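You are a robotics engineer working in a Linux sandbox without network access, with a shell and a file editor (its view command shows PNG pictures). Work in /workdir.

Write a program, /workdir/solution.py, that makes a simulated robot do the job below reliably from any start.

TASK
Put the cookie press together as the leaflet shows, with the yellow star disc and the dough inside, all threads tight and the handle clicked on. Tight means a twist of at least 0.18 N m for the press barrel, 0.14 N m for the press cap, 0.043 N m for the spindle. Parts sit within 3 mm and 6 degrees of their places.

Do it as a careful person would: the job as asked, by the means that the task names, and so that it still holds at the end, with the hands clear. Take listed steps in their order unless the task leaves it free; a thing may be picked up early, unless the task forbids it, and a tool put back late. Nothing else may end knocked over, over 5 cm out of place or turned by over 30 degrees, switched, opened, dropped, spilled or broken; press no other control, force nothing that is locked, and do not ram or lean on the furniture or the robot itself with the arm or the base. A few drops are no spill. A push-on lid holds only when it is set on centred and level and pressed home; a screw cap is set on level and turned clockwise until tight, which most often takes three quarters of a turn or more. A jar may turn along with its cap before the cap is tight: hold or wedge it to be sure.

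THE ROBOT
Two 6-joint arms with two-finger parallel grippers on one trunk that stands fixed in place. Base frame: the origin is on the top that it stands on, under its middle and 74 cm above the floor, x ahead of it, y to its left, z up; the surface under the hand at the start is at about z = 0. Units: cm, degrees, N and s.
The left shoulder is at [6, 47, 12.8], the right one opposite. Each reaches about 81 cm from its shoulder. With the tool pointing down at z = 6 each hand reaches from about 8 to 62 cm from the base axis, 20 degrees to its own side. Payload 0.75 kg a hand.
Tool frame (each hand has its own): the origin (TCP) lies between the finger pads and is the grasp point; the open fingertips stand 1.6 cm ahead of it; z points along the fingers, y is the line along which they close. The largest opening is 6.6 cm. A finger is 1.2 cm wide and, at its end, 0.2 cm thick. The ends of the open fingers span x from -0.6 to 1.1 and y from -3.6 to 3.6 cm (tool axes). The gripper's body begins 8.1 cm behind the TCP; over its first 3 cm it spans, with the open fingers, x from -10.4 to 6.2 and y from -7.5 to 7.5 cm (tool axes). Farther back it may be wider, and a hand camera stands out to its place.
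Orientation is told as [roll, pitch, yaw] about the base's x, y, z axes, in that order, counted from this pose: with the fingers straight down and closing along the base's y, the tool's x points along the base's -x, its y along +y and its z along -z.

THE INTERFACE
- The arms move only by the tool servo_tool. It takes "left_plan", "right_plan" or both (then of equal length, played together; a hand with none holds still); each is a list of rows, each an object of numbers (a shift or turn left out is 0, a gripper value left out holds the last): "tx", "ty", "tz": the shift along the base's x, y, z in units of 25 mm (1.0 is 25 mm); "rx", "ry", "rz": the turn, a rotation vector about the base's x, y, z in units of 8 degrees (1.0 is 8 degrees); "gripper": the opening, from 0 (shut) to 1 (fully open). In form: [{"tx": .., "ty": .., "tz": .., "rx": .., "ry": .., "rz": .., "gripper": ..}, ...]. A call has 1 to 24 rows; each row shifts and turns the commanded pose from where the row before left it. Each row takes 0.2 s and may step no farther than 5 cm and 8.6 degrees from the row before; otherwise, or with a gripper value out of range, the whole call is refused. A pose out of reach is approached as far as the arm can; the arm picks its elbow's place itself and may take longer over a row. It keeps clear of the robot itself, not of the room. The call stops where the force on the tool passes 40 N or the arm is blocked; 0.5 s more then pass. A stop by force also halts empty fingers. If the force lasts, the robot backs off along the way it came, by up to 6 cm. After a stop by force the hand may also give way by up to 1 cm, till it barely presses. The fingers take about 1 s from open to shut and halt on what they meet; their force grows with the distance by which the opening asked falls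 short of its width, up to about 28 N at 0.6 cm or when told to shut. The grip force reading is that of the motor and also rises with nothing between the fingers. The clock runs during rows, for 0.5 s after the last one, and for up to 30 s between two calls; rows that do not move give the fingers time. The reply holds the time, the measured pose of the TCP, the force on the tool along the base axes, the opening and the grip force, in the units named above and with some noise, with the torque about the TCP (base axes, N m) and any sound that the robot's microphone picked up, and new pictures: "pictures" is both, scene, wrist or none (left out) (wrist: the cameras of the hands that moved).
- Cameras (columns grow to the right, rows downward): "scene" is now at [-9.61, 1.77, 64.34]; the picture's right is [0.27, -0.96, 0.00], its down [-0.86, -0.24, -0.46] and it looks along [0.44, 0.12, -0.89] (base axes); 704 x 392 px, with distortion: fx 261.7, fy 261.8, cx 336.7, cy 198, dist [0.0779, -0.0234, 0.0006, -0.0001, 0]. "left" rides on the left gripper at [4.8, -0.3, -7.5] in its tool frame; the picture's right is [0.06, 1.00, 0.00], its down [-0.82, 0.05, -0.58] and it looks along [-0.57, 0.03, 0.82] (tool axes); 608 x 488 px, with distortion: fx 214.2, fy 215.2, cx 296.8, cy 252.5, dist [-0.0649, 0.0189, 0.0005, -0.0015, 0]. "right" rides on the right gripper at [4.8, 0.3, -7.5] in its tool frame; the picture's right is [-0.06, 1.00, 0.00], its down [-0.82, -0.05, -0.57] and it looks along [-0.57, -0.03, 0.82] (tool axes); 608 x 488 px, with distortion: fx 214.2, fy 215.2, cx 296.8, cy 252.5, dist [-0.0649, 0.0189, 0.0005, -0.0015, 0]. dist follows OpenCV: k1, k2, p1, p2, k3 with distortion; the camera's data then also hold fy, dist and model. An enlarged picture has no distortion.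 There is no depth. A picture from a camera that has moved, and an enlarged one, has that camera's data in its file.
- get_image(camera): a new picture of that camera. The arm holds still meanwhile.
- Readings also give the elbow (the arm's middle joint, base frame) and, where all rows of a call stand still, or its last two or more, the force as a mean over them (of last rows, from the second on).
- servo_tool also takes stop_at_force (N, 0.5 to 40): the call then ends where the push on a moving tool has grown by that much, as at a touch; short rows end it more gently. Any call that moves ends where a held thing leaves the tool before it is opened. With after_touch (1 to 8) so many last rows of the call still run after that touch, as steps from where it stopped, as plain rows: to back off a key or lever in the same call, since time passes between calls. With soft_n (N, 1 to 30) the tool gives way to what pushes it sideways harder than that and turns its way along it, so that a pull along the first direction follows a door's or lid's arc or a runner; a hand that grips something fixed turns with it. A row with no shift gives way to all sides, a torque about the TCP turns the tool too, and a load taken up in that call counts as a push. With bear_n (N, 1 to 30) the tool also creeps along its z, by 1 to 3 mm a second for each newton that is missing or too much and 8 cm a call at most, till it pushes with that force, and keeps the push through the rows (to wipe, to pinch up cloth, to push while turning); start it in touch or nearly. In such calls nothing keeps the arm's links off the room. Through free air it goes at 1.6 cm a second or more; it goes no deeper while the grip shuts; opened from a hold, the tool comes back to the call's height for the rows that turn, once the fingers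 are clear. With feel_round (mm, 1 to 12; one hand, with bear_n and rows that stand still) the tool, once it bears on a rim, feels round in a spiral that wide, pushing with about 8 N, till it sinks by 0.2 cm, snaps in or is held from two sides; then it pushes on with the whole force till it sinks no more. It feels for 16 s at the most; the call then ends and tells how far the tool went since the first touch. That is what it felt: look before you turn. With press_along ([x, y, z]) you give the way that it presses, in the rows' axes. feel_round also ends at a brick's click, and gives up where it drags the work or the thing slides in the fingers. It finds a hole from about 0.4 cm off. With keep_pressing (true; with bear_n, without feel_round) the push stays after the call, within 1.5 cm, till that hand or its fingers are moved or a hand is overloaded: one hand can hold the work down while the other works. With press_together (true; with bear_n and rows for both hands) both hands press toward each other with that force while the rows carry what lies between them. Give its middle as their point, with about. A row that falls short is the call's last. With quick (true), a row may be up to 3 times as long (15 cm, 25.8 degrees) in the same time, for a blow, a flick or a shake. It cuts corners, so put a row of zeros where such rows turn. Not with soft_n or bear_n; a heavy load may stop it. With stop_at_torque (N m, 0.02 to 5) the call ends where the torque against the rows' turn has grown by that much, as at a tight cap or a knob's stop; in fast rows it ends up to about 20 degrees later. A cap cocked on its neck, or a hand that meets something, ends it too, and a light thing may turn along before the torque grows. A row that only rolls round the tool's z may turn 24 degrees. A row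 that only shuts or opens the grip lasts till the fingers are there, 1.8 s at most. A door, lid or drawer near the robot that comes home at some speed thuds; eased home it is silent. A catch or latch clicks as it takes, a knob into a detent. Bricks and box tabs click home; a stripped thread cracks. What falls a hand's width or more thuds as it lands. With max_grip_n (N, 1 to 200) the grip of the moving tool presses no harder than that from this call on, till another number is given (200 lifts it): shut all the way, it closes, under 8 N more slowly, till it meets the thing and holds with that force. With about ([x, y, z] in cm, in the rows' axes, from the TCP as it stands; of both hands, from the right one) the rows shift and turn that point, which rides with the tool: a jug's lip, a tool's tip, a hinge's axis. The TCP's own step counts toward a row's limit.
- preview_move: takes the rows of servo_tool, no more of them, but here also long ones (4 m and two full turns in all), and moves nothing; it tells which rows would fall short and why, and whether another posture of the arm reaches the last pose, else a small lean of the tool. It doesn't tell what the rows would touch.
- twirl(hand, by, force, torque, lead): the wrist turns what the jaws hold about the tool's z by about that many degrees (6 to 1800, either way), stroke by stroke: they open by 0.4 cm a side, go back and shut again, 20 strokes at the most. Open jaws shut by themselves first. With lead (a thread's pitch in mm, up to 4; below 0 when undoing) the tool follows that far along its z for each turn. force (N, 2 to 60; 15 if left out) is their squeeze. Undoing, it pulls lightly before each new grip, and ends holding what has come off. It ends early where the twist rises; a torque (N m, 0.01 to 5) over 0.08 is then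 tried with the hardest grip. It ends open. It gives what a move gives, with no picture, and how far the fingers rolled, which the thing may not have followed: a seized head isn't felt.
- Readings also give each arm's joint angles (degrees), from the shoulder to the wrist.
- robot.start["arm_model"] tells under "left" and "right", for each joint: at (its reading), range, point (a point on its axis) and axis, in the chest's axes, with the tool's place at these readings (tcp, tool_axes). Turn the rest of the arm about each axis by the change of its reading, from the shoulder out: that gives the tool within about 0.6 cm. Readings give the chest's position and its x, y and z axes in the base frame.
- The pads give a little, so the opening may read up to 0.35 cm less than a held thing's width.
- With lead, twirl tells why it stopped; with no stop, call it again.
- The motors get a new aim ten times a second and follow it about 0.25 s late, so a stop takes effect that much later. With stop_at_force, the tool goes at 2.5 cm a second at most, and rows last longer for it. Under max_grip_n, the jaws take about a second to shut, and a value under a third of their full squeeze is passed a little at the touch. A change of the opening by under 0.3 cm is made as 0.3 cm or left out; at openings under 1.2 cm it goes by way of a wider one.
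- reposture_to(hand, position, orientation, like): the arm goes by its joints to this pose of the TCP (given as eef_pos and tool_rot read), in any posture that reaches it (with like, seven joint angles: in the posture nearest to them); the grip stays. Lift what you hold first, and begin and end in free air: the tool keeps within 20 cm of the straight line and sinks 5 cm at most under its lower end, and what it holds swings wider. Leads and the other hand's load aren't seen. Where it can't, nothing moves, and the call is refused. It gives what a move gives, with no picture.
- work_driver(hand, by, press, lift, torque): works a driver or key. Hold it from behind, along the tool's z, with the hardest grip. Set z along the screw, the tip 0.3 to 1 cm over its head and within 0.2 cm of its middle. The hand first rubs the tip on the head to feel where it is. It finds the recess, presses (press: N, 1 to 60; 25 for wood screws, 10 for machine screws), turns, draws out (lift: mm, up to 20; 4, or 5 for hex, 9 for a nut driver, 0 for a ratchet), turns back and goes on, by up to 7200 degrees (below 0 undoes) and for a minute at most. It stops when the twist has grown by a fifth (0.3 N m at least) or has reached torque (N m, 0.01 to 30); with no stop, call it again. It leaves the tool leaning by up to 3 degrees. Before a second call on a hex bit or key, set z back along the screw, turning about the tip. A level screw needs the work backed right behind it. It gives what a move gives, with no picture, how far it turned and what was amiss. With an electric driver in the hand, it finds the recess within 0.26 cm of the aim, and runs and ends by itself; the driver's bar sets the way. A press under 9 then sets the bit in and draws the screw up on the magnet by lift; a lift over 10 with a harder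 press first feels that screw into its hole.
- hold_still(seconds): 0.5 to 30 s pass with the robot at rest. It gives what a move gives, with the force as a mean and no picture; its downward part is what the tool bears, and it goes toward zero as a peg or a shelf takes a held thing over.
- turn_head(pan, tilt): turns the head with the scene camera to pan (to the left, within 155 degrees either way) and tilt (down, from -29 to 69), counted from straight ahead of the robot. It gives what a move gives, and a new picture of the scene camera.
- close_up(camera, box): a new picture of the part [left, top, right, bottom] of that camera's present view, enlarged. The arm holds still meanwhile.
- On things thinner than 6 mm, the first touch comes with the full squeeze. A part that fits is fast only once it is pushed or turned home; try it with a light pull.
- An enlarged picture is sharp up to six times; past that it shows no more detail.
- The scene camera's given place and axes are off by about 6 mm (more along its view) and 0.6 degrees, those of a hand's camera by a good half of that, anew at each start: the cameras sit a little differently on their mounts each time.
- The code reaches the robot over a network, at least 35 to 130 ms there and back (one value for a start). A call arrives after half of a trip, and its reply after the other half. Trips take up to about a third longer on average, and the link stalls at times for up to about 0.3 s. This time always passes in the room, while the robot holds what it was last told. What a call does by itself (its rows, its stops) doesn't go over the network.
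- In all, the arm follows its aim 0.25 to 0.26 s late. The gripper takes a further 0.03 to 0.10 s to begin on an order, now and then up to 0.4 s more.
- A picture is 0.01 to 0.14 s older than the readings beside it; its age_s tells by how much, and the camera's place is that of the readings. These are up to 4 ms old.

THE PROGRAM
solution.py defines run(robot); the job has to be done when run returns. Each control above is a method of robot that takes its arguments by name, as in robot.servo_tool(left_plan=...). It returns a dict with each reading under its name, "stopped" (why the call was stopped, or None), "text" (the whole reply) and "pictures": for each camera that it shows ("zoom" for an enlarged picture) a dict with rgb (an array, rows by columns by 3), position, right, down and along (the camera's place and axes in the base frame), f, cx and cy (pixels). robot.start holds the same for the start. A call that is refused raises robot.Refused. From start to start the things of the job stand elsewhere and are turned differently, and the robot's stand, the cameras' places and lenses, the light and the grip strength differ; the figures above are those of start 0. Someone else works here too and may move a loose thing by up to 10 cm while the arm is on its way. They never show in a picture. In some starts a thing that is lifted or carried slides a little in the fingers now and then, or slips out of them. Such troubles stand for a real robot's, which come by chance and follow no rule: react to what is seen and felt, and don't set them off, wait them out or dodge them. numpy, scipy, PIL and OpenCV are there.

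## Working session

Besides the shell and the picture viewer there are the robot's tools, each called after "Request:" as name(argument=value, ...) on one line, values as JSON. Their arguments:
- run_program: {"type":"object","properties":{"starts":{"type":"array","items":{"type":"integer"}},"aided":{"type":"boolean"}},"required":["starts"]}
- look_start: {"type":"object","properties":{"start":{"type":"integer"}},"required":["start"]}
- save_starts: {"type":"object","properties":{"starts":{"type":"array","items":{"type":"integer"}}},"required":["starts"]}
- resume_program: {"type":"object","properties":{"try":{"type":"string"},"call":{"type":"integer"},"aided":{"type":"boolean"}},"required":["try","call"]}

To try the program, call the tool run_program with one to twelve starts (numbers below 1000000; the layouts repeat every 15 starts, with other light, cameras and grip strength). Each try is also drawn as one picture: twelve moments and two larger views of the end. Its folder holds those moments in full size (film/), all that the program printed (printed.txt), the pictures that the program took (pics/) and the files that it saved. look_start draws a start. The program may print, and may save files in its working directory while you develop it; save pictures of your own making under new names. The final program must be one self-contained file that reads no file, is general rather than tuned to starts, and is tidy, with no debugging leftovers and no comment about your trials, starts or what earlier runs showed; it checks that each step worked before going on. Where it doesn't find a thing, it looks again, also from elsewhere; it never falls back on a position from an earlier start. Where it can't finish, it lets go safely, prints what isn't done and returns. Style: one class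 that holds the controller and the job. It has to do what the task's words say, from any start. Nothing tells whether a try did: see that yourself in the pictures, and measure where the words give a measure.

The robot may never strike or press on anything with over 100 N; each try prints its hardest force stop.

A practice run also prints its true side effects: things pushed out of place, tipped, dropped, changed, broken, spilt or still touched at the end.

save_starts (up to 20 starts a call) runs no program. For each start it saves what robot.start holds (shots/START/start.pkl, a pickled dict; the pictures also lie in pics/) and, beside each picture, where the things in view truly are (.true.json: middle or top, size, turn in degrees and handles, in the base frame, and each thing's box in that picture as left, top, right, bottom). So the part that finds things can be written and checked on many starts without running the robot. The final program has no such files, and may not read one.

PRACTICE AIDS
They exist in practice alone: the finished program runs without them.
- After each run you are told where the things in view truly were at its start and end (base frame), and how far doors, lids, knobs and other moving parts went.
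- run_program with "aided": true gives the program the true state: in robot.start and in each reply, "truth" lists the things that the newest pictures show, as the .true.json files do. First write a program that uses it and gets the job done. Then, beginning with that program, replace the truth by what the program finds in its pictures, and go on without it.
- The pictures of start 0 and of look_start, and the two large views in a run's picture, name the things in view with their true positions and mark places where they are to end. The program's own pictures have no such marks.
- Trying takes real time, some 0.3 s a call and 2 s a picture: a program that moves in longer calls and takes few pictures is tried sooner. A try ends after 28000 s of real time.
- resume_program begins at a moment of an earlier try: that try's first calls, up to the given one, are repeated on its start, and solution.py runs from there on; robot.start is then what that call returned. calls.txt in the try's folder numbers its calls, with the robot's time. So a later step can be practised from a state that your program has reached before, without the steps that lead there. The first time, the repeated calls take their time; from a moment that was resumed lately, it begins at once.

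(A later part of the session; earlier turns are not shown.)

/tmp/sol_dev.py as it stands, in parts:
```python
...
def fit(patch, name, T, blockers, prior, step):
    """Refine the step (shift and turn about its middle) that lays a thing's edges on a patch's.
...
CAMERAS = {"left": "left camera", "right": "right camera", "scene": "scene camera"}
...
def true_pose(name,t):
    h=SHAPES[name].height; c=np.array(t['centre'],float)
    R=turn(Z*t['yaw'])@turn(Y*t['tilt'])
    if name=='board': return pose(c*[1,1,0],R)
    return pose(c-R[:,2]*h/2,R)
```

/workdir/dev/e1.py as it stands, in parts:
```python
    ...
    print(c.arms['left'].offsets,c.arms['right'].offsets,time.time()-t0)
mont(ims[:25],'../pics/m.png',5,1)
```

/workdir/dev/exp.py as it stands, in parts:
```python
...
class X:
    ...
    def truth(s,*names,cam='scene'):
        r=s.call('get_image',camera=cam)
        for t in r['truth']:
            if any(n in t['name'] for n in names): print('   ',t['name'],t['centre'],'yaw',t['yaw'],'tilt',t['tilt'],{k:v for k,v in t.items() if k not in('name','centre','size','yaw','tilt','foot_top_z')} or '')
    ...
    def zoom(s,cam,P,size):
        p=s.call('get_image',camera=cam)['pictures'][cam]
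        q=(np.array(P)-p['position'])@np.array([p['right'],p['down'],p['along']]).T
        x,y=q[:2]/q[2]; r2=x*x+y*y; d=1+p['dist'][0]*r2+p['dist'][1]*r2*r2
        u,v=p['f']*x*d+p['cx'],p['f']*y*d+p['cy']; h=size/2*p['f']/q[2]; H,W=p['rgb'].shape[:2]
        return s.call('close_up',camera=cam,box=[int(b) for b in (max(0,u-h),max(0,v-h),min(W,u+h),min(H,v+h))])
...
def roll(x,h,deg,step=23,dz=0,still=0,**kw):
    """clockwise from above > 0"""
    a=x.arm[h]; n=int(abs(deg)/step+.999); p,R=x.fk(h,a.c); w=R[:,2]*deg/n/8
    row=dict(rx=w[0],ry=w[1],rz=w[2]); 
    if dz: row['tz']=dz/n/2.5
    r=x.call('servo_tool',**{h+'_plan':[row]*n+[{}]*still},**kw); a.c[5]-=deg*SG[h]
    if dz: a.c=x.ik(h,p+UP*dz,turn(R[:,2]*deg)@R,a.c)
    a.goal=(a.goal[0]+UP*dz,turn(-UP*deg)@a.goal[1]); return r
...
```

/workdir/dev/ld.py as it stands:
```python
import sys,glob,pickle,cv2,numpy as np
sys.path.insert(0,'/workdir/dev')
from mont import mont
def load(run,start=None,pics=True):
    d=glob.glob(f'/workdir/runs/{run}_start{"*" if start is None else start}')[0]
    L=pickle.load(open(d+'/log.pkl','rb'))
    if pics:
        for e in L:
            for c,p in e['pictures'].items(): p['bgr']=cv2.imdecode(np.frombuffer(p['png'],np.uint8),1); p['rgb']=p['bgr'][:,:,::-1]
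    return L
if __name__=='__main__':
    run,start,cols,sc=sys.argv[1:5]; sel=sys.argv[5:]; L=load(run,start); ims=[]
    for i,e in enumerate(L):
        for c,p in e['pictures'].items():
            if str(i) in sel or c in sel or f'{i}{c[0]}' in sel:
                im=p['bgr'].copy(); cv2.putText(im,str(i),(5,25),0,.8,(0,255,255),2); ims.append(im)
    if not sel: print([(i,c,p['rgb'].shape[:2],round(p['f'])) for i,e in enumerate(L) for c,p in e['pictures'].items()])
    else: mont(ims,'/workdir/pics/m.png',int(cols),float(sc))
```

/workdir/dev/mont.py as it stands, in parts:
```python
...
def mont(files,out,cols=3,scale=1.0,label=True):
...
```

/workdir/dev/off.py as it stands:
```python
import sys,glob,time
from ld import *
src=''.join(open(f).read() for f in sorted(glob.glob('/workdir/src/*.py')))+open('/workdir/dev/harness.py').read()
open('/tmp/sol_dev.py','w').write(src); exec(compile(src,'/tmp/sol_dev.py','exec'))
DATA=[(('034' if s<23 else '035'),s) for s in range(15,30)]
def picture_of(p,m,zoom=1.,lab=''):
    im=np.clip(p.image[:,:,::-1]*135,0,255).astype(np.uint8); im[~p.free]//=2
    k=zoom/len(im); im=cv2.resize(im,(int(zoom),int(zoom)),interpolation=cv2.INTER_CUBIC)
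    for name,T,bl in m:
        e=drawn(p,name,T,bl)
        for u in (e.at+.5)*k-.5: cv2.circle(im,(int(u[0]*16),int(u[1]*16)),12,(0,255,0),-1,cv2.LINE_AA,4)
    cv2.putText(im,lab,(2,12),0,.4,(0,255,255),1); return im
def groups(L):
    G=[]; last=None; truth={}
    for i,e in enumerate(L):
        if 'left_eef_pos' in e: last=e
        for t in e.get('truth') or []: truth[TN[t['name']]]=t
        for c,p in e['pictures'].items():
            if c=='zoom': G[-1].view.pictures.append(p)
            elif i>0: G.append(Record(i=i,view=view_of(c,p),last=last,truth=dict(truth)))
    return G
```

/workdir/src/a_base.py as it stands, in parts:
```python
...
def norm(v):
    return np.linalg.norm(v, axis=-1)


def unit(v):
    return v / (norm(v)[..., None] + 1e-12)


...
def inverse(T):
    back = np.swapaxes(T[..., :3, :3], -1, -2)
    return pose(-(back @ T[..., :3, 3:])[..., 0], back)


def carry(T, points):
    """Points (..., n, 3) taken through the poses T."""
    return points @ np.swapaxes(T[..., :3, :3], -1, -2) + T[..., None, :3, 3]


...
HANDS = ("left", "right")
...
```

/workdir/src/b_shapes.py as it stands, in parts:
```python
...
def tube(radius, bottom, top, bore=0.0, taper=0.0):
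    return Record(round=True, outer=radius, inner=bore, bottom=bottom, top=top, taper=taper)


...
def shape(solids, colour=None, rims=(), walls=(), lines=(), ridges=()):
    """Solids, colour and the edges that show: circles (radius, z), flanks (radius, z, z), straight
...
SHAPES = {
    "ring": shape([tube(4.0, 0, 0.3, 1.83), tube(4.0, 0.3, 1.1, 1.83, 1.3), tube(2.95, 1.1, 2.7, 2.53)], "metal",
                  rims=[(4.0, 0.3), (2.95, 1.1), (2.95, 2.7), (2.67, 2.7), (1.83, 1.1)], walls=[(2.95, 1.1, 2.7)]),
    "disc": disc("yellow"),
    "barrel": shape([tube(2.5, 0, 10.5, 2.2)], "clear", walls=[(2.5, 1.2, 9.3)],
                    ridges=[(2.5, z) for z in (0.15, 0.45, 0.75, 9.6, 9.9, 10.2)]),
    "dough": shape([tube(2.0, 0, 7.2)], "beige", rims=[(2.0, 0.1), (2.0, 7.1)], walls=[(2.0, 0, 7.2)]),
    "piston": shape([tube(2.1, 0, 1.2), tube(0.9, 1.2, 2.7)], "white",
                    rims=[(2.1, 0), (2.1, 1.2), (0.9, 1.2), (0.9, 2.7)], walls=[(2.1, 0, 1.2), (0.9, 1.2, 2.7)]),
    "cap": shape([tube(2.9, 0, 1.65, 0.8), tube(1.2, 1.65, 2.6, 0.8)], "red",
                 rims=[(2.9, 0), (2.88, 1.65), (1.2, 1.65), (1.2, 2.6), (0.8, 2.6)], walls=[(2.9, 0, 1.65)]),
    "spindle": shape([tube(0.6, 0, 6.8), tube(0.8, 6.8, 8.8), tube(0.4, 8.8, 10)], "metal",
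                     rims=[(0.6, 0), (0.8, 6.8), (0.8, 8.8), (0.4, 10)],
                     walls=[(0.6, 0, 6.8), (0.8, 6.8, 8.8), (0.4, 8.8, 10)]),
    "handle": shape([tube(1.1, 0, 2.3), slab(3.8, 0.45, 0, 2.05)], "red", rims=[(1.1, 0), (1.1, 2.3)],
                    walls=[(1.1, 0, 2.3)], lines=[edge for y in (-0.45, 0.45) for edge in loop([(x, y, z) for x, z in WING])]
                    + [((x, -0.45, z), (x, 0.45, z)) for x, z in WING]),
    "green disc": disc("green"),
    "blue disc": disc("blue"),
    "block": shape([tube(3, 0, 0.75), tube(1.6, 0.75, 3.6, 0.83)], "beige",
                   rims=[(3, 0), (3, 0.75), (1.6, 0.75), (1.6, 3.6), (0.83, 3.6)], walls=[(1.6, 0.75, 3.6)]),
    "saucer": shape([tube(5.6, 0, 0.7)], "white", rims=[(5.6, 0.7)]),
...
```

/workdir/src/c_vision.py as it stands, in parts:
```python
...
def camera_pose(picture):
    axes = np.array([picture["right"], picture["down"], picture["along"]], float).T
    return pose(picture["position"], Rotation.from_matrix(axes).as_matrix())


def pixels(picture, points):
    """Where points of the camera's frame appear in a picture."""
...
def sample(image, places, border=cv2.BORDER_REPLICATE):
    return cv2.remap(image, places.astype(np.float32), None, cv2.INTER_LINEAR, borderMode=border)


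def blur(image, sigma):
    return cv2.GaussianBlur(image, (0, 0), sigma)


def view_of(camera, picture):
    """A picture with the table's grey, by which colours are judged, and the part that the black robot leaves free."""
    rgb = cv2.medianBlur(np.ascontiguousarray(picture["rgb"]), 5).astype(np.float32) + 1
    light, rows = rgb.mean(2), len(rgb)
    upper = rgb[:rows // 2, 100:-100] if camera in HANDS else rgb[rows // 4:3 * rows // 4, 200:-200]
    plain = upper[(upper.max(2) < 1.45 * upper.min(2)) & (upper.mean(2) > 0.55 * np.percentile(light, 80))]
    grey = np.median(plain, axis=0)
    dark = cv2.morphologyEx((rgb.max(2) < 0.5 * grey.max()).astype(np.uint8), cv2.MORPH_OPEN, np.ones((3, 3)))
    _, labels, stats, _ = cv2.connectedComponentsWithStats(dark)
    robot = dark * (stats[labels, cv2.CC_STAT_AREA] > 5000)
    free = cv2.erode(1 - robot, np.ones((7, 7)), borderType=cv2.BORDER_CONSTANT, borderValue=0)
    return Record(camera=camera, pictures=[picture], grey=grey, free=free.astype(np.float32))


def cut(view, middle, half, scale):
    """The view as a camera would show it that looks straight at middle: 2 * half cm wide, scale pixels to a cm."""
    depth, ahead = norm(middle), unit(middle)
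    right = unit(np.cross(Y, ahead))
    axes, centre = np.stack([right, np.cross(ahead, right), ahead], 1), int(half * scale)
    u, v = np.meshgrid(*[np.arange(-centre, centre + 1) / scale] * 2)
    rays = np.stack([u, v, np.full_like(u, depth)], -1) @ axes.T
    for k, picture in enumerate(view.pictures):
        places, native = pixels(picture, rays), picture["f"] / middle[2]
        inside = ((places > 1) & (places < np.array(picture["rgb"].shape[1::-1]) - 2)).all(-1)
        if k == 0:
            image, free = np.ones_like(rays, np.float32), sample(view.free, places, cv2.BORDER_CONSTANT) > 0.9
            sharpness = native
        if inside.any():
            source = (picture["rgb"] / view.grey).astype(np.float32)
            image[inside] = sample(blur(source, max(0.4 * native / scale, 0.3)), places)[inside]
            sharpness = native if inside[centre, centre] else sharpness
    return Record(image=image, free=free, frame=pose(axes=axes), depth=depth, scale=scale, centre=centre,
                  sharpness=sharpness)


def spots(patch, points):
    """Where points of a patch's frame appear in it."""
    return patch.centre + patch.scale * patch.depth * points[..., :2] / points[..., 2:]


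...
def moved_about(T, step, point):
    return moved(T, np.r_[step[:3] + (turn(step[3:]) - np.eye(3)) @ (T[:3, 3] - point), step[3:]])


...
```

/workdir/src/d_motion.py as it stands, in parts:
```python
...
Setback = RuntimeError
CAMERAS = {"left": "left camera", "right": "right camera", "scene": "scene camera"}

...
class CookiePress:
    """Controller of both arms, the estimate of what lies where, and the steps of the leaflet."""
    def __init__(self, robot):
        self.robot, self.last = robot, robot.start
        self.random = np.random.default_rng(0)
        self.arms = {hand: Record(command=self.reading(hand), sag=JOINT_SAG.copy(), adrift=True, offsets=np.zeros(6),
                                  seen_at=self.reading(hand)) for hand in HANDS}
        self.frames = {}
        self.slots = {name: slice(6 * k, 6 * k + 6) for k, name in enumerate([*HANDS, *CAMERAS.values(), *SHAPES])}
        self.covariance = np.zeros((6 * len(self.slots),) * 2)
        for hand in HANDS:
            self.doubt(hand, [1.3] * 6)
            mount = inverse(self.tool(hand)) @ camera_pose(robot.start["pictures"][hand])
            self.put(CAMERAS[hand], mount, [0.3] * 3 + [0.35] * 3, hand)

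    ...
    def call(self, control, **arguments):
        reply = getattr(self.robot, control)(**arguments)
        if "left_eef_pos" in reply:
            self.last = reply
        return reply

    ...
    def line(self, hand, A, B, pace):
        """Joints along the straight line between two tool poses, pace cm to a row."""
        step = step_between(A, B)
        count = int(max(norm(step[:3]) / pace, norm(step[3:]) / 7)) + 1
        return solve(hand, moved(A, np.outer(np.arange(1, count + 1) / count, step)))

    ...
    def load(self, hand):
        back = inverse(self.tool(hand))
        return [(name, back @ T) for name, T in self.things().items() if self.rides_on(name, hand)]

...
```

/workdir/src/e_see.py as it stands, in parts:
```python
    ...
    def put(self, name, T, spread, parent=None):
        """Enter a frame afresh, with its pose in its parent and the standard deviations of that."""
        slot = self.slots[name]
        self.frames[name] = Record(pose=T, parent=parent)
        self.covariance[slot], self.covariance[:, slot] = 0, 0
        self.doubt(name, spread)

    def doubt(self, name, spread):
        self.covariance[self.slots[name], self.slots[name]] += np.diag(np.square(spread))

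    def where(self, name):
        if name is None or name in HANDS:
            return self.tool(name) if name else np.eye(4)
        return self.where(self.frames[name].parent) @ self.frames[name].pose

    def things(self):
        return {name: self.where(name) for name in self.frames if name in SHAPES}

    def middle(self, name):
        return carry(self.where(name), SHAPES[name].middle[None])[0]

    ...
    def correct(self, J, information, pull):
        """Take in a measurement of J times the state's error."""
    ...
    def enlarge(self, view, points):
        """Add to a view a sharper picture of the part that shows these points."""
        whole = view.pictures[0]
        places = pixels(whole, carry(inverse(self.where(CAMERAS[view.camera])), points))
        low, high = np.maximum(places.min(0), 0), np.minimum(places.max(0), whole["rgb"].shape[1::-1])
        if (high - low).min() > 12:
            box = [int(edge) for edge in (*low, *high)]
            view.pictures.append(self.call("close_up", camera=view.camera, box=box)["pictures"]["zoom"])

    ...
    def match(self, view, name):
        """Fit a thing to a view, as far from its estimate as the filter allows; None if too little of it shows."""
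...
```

View /workdir/pics/m.png

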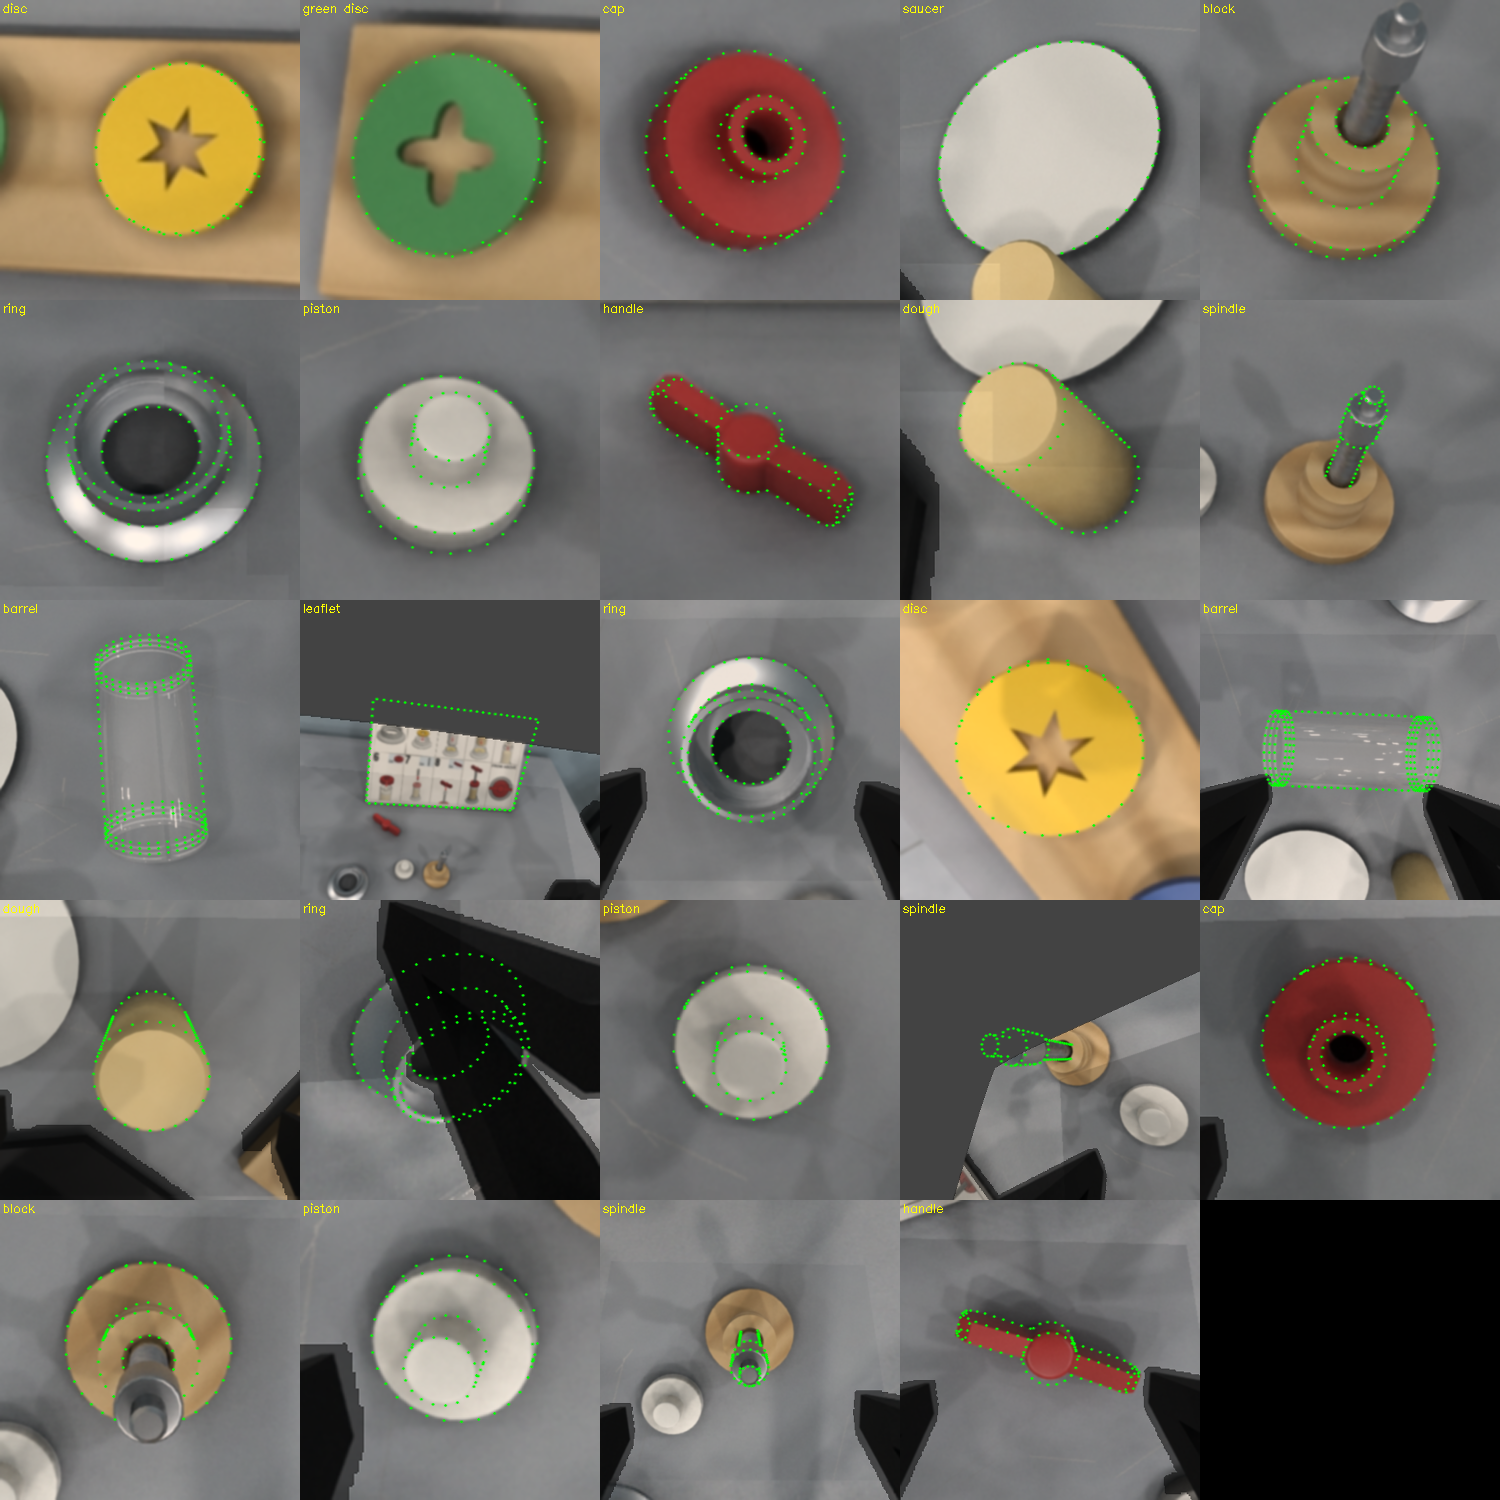

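```bash
cd /workdir/src && python3 - <<'EOF'
s=open('c_vision.py').read()
s=s.replace('''    return Record(camera=camera, pictures=[picture], grey=grey, free=free.astype(np.float32))
''','''    return Record(camera=camera, pictures=[picture | {"rgb": picture["rgb"].astype(np.float32) / grey}],
                  free=free.astype(np.float32))


def add_detail(view, zoom):
    """Add an enlarged picture to a view, brought to the same brightness and colour."""
    whole, rgb = view.pictures[0], zoom["rgb"].astype(np.float32)
    v, u = np.mgrid[:rgb.shape[0]:4, :rgb.shape[1]:4]
    rays = np.dstack([(u - zoom["cx"]) / zoom["f"], (v - zoom["cy"]) / zoom["f"], np.ones(u.shape)])
    ratio = blur(sample(whole["rgb"], pixels(whole, rays)) + 0.01, 2) / blur(rgb[::4, ::4] + 1, 2)
    view.pictures.append(zoom | {"rgb": rgb * np.median(ratio, axis=(0, 1))})
''').replace('''            source = (picture["rgb"] / view.grey).astype(np.float32)
            image[inside] = sample(blur(source, max(0.4 * native / scale, 0.3)), places)[inside]''','''            source = blur(picture["rgb"], 0.4 * native / scale) if native > 1.2 * scale else picture["rgb"]
            image[inside] = sample(source, places)[inside]''')
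open('c_vision.py','w').write(s)
s=open('e_see.py').read()
s=s.replace('''view.pictures.append(self.call("close_up", camera=view.camera, box=box)["pictures"]["zoom"])''','''add_detail(view, self.call("close_up", camera=view.camera, box=box)["pictures"]["zoom"])''').replace('whole["rgb"].shape','whole["rgb"].shape')
open('e_see.py','w').write(s)
s=open('../dev/off.py').read()
s=s.replace("G[-1].view.pictures.append(p)","add_detail(G[-1].view,p)")
open('../dev/off.py','w').write(s)
EOF
cd ../dev && cat > e2.py <<'EOF'
from off import *
# calibrate each start twice, store poses per view for shape studies
out=[]
for r,s in DATA[int(sys.argv[1])::2]:
    L=load(r,s); G=groups(L); c=CookiePress(Record(start=L[0]))
    c.put('scene camera',camera_pose(G[0].view.pictures[0]),[.6,.6,.8,.6,.6,.6])
    for n,t in G[0].truth.items():
        if n=='dough' and t['centre'][2]>4: t['centre'][2]=4.25
        c.put(n,true_pose(n,t),[.03,.03,.01,.05,.05,.5] if n not in('barrel','dough') else [.1,.1,.03,.1,.1,.5])
    for rep in range(2):
      for g in G:
        c.last=g.last
        if g.view.camera in HANDS: c.doubt(g.view.camera,[.06]*6)
        for n in('disc','green disc','blue disc','cap','saucer','block','ring','piston','handle','dough'):
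            m=c.match(g.view,n) if n in c.frames else None
            if m and m.score>.4 and m.share>.5 and m.surprise<20: c.correct(m.J,m.information,m.pull)
        if rep and len(g.view.pictures)>1:
            for n in c.things():
                if n=='board': continue
                cam=c.where(CAMERAS[g.view.camera]); a=carry(inverse(cam),c.middle(n)[None])[0]
                if a[2]<.6*norm(a): continue
                p=cut(g.view,a,SHAPES[n].size+1.5,30 if n!='leaflet' else 4)
                if p.sharpness>(20 if g.view.camera in HANDS or n in('barrel','spindle') else 10) and p.free.mean()>.6:
                    F=cam@p.frame; p.image=(np.clip(p.image,0,2.5)*100).astype(np.uint8); out.append((s,g.i,g.view.camera,n,p,inverse(F)@c.where(n)))
    print(s,c.arms['left'].offsets,c.arms['right'].offsets,flush=True)
pickle.dump(out,open('/tmp/patches%s.pkl'%sys.argv[1],'wb'))
EOF
export OMP_NUM_THREADS=1; python3 e2.py 0 & python3 e2.py 1; wait
```

```text
16 [-0.76  0.36 -0.4   2.12  0.27 -1.56] [-0.36  0.29 -0.4  -0.6   1.56 -1.75]
15 [ 0.06 -0.27  0.31  0.61  0.09  1.14] [ 0.69  0.44 -0.48 -0.74 -0.69 -1.92]
17 [-1.93  0.01 -1.58  2.29 -0.38  1.39] [-0.48  0.22 -1.28 -1.05  3.11 -0.26]
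18 [ 1.49  0.46 -0.38 -0.55  2.14  6.01] [ 1.44  0.78 -0.56 -4.38 -0.04  2.1 ]
20 [-0.48 -0.55 -1.3  -1.75 -0.18  3.55] [ 0.13  0.03 -0.3   1.29 -0.61  0.83]
19 [-0.27 -0.14 -0.19  0.19 -0.02  0.33] [-0.37 -0.32  0.04  0.75  0.26 -0.96]
21 [ 0.4  -0.21 -0.1  -1.19  0.16  0.48] [ 0.69  0.96 -1.81 -4.37  4.07  0.14]
22 [ 0.49  0.09  0.35 -0.63 -0.01  0.2 ] [-0.78 -0.72  0.31  3.12 -0.35 -2.  ]
24 [-0.05  0.03 -0.26  0.33  0.39  3.17] [ 1.13  0.83 -0.78 -4.2   0.76 -3.78]
23 [ 1.24  0.15  1.49 -1.33 -0.03  0.57] [ 0.57  0.13  0.15 -0.56 -1.26 -0.1 ]
25 [-0.77  0.62 -0.81  2.74  0.98  5.66] [ 0.88 -0.44 -0.3  -0.42 -0.54 -1.55]
26 [-0.35  0.24 -0.51  1.66  1.03  4.76] [-0.52  0.13 -0.28 -0.22  1.85 -2.29]
28 [-0.91  0.43 -0.71  3.19  1.05 -1.86] [-0.91  0.18  0.12  0.84  1.61  0.02]
27 [-1.27  0.6  -1.12  2.72  0.5  -3.33] [ 1.27  0.23 -0.52 -2.4  -0.55 -0.85]
29 [ 0.81 -0.7   0.68 -4.23 -1.52 -1.46] [ 0.37  0.58 -0.15 -2.51  0.63 -3.86]
```

```bash
cd /workdir/dev && sed -i 's/self.doubt(hand, \[1.3\] \* 6)/self.doubt(hand, [1.0, 0.6, 0.9, 2.7, 1.7, 3.0])/' ../src/d_motion.py && cat > e3.py <<'EOF'
from off import *
P=pickle.load(open('/tmp/patches0.pkl','rb'))+pickle.load(open('/tmp/patches1.pkl','rb'))
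ims=[]
for name in sys.argv[1:]:
    S=SHAPES[name]; rmax=max(s.outer for s in S.solids)+.4
    rs=np.arange(0.2,rmax,.025); zs=np.arange(-.4,S.height+.4,.025)
    if name in('barrel','dough'): zs=zs[(zs<1.6)|(zs>S.height-1.6)]; rs=rs[rs>1.3]
    if name=='spindle': zs=zs[zs>6]
    acc=np.zeros((len(zs),len(rs))); cnt=acc+1e-6; a=np.linspace(0,2*np.pi,48,endpoint=False); E=np.stack([np.cos(a),np.sin(a),0*a],1)
    pts=rs[None,:,None,None]*E+zs[:,None,None,None]*Z
    sel=[x for x in P if x[3]==name and not(x[0]==27 and name=='piston')]; sel=sorted(sel,key=lambda x:-min(x[4].sharpness,25)+np.random.rand())[:45]
    for s,i,cam,n,p,T in sel:
        im=blur(p.image.astype(np.float32)/100,.8)
        at=spots(p,carry(T,pts.reshape(-1,3))).reshape(len(zs),len(rs),48,2); t=unit(np.roll(at,-1,2)-np.roll(at,1,2)); nn=t[...,::-1]*[1,-1]
        f=lambda k:sample(im,(at+k*nn).reshape(len(zs),-1,2)).reshape(len(zs),len(rs),48,3)
        if name=='barrel': r=np.clip((f(0)-.5*(f(3)+f(-3))).mean(-1),-.1,.15)
        else: r=np.minimum(norm(f(1)-f(-1)),.15)
        w=sample(p.free.astype(np.float32),at.reshape(len(zs),-1,2)).reshape(r.shape)
        acc+=(r*w).sum(2); cnt+=w.sum(2)
    A=acc/cnt; A=blur(A,.7); pk=(A>=cv2.dilate(A,np.ones((7,7))))&(A>np.percentile(A,80))
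    o=sorted([(A[i,j],rs[j],zs[i]) for i,j in zip(*np.nonzero(pk))],reverse=True)[:9]
    print(name,len(sel),' '.join('(%.2f,%.2f)%.0f'%(r,z,v*1e3) for v,r,z in o))
    im=cv2.applyColorMap((255*(A-A.min())/np.ptp(A)).astype(np.uint8)[::-1],cv2.COLORMAP_JET); im=cv2.resize(im,None,fx=1.8,fy=1.8); cv2.putText(im,name,(2,12),0,.45,(255,255,255),1); ims.append(im)
mont(ims,'../pics/m.png',4,1)
EOF
python3 e3.py ring disc barrel dough piston cap spindle block
```

```text
ring 30 (1.82,1.30)149 (2.67,2.68)128 (2.95,2.68)123 (4.00,0.25)117 (3.00,1.28)103 (2.55,2.28)95 (2.75,3.08)89 (2.87,2.23)84 (3.02,1.93)82
disc 30 (2.47,0.35)140 (0.65,0.35)117
barrel 30 (2.47,0.20)52 (2.47,0.50)48 (2.47,0.80)45 (2.50,9.60)44 (2.50,10.20)41 (2.50,9.90)41 (1.62,9.58)16 (1.67,9.90)16 (2.05,0.30)15
dough 31 (1.82,7.33)77 (2.00,7.03)76 (2.00,0.35)54 (2.07,1.30)51 (2.07,1.55)50 (2.07,5.93)45
piston 30 (2.07,1.18)146 (0.87,2.63)134 (1.15,1.85)69 (1.10,1.70)68 (0.92,1.35)67 (1.37,2.73)62 (1.42,2.60)62 (1.55,2.38)62
cap 30 (0.80,2.65)139 (2.82,1.65)134 (1.20,2.63)120 (0.50,1.53)101 (0.72,0.85)86 (1.17,1.65)83 (1.02,2.03)80 (2.92,0.13)78 (0.20,0.65)69
spindle 30 (0.72,8.75)108 (0.38,9.88)108 (0.80,7.00)93 (0.40,8.13)92 (0.35,8.68)86 (0.20,9.48)75
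block 32 (2.97,0.75)136 (0.85,3.63)120 (1.60,3.63)108 (0.62,3.70)107 (0.60,3.45)103 (0.30,2.05)72 (0.45,1.63)71 (0.20,0.48)61 (0.20,0.70)61
```

View /workdir/pics/m.png

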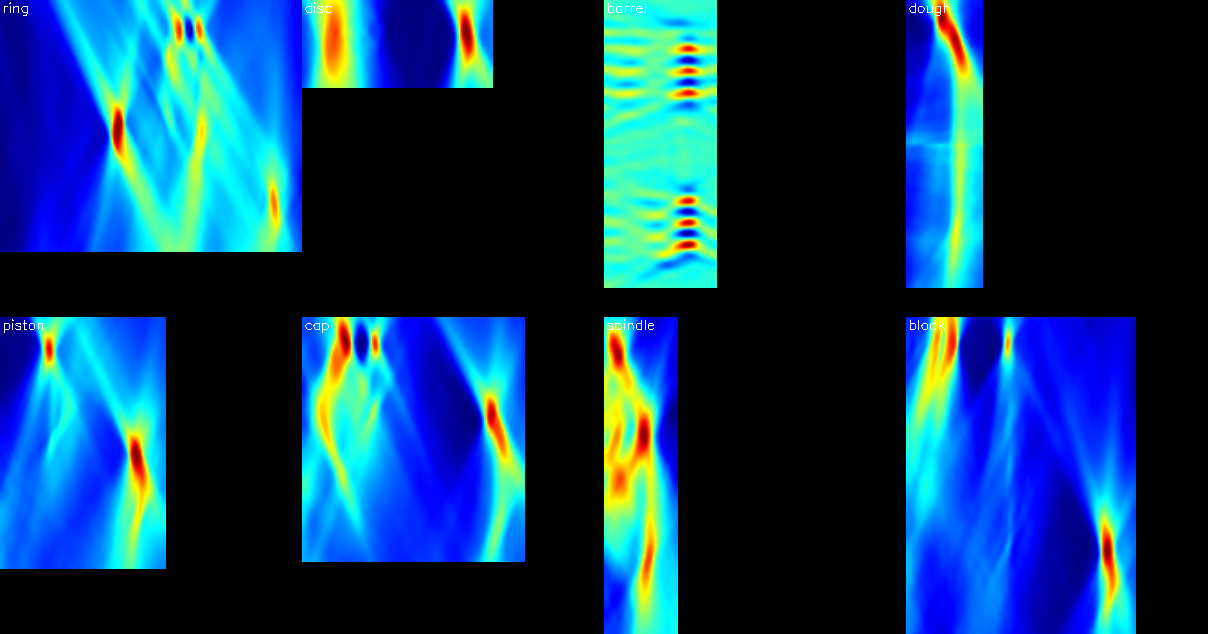

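```bash
cd /workdir/dev && python3 - <<'EOF'
s=open('../src/b_shapes.py').read()
s=s.replace("rims=[(4.0, 0.3), (2.95, 1.1), (2.95, 2.7), (2.67, 2.7), (1.83, 1.1)], walls=[(2.95, 1.1, 2.7)]","rims=[(4.0, 0.25), (2.97, 1.3), (2.95, 2.7), (2.67, 2.7), (1.82, 1.35)], walls=[(2.95, 1.3, 2.7)]")
s=s.replace("tube(4.0, 0, 0.3, 1.83), tube(4.0, 0.3, 1.1, 1.83, 1.3), tube(2.95, 1.1, 2.7, 2.53)","tube(4.0, 0, 0.25, 1.82), tube(4.0, 0.25, 1.35, 1.82, 0.95), tube(2.95, 1.35, 2.7, 2.55)")
s=s.replace("ridges=[(2.5, z) for z in (0.15, 0.45, 0.75, 9.6, 9.9, 10.2)]","ridges=[(2.49, z) for z in (0.2, 0.5, 0.8, 9.6, 9.9, 10.2)]")
s=s.replace('''shape([tube(2.0, 0, 7.2)], "beige", rims=[(2.0, 0.1), (2.0, 7.1)], walls=[(2.0, 0, 7.2)])''','''shape([tube(2.0, 0, 7.2)], "beige", rims=[(1.93, 0.1), (1.93, 7.1)], walls=[(2.0, 0.2, 7.0)])''')
s=s.replace("rims=[(2.1, 0), (2.1, 1.2), (0.9, 1.2), (0.9, 2.7)]","rims=[(2.08, 0.05), (2.08, 1.18), (0.9, 1.2), (0.87, 2.66)]")
s=s.replace("rims=[(2.9, 0), (2.88, 1.65), (1.2, 1.65), (1.2, 2.6), (0.8, 2.6)]","rims=[(2.92, 0.1), (2.83, 1.65), (1.2, 1.65), (1.2, 2.62), (0.8, 2.62)]")
s=s.replace("rims=[(0.6, 0), (0.8, 6.8), (0.8, 8.8), (0.4, 10)]","rims=[(0.6, 0), (0.8, 6.9), (0.74, 8.78), (0.38, 9.93)]")
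s=s.replace("rims=[(3, 0), (3, 0.75), (1.6, 0.75), (1.6, 3.6), (0.83, 3.6)]","rims=[(3, 0), (2.98, 0.75), (1.6, 0.75), (1.6, 3.6), (0.85, 3.6)]")
s=s.replace("rims=[(1.1, 0), (1.1, 2.3)]","rims=[(1.1, 0), (1.0, 2.25)]").replace("walls=[(1.1, 0, 2.3)]","walls=[(1.1, 0, 2.1)]")
open('../src/b_shapes.py','w').write(s)
EOF
cat > e4.py <<'EOF'
from off import *
P=pickle.load(open('/tmp/patches0.pkl','rb'))+pickle.load(open('/tmp/patches1.pkl','rb'))
ims=[]
for s,i,cam,n,p,T in sorted(P,key=lambda x:x[0]):
    if n!='barrel' or cam=='scene' or p.sharpness<25 or len(ims)>=8: continue
    im=p.image.astype(np.float32); g=np.median(im); im=np.clip((im-g)*4+110,0,255).astype(np.uint8)
    a,b=spots(p,carry(T,np.array([[0,0,0],[0,0,10.5]]))); d=unit(b-a); mid=(a+b)/2
    u,v=np.meshgrid(np.arange(-370,370)/1.7,np.arange(-170,170)/1.7); at=mid+u[...,None]*d+v[...,None]*d[::-1]*[-1,1]
    o=sample(im,at)[:,:,::-1].copy(); cv2.putText(o,'%d bottom<- %.0f'%(s,p.sharpness),(2,12),0,.45,(0,255,255),1); ims.append(o)
mont(ims,'../pics/m.png',2,1)
EOF
python3 e4.py
```

```text
(no output)
```

View /workdir/pics/m.png

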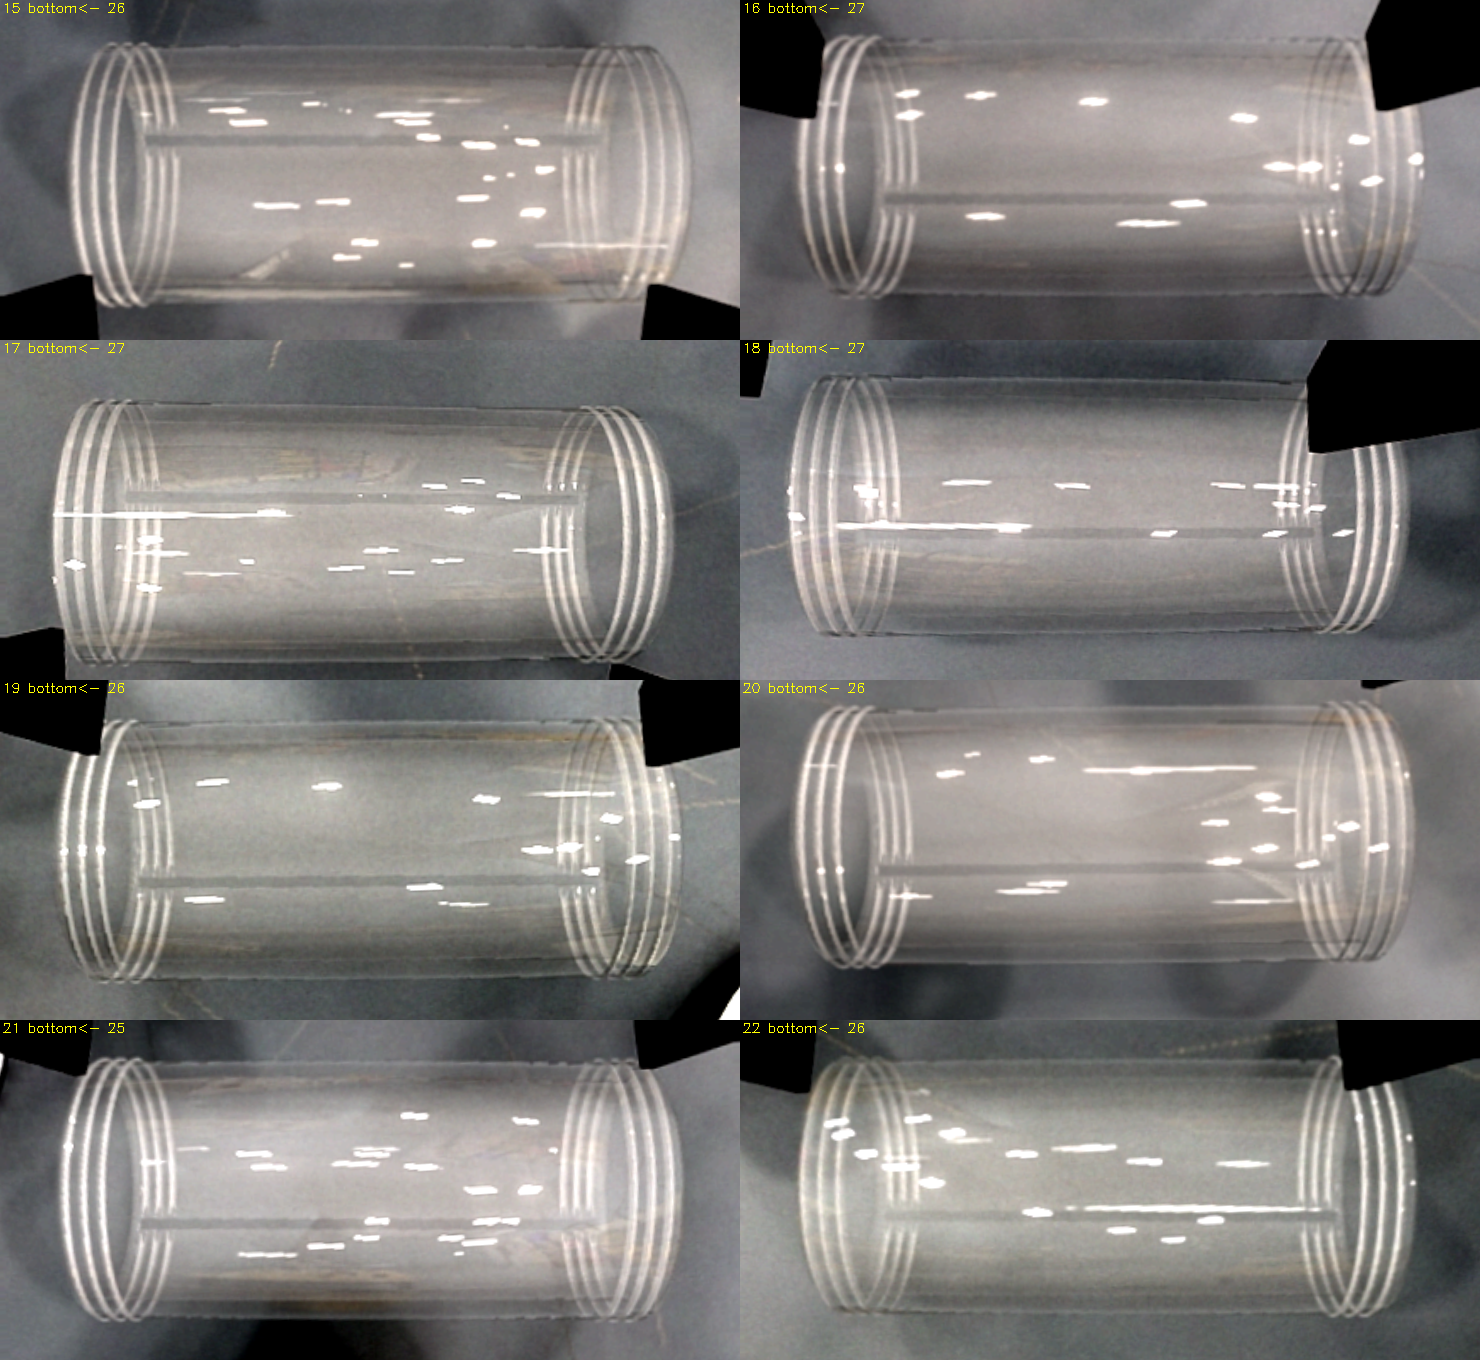

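```bash
cd /workdir/dev && cat > e5.py <<'EOF'
from off import *
P=pickle.load(open('/tmp/patches0.pkl','rb'))+pickle.load(open('/tmp/patches1.pkl','rb'))
ims=[]
zs=np.arange(-.7,1.2,.02)
for which in('hand','scene'):
  for s,i,cam,n,p,T in sorted(P,key=lambda x:x[0]):
    if n!='barrel' or (cam=='scene')!=(which=='scene') or p.sharpness<20: continue
    p.image=p.image.astype(np.float32)/100
    step,*_=fit(p,n,T,[],np.diag(np.square([.1,.1,.2,1,1,1])),np.zeros(6)); T=moved_about(T,step,carry(T,SHAPES[n].middle[None])[0])
    eye=inverse(T)[:3,3]; b=np.arctan2(eye[1],eye[0]); a=b+np.radians(np.linspace(-55,55,45)); E=2.49*np.stack([np.cos(a),np.sin(a),0*a],1)
    im=np.full((130,240,3),255,np.uint8); o=[]
    for z,col in((0.2+zs,(0,0,255)),(10.2-zs,(255,0,0))):
        at=spots(p,carry(T,(E+z[:,None,None]*Z).reshape(-1,3))).reshape(len(zs),-1,2); v=sample(p.image.mean(2),at); f=sample(p.free.astype(np.float32),at).min(0)>.9
        v=v[:,f]; d=np.median(np.diff(v,axis=0),1); pr=np.r_[0,np.cumsum(d)]; pr=np.median(v-v[10:20].mean(0),1)
        cv2.polylines(im,[np.c_[(zs+.7)*125,115-pr*250].astype(np.int32)],False,col,1,cv2.LINE_AA)
    for z in(-.3,-.2,0): cv2.line(im,(int((z+.7)*125),0),(int((z+.7)*125),130),(200,200,200))
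    cv2.putText(im,'%d %s %.0f'%(s,cam,p.sharpness),(2,12),0,.4,(0,0,0),1); ims.append(im)
mont(ims,'../pics/m.png',6,1)
EOF
python3 e5.py
```

```text
(no output)
```

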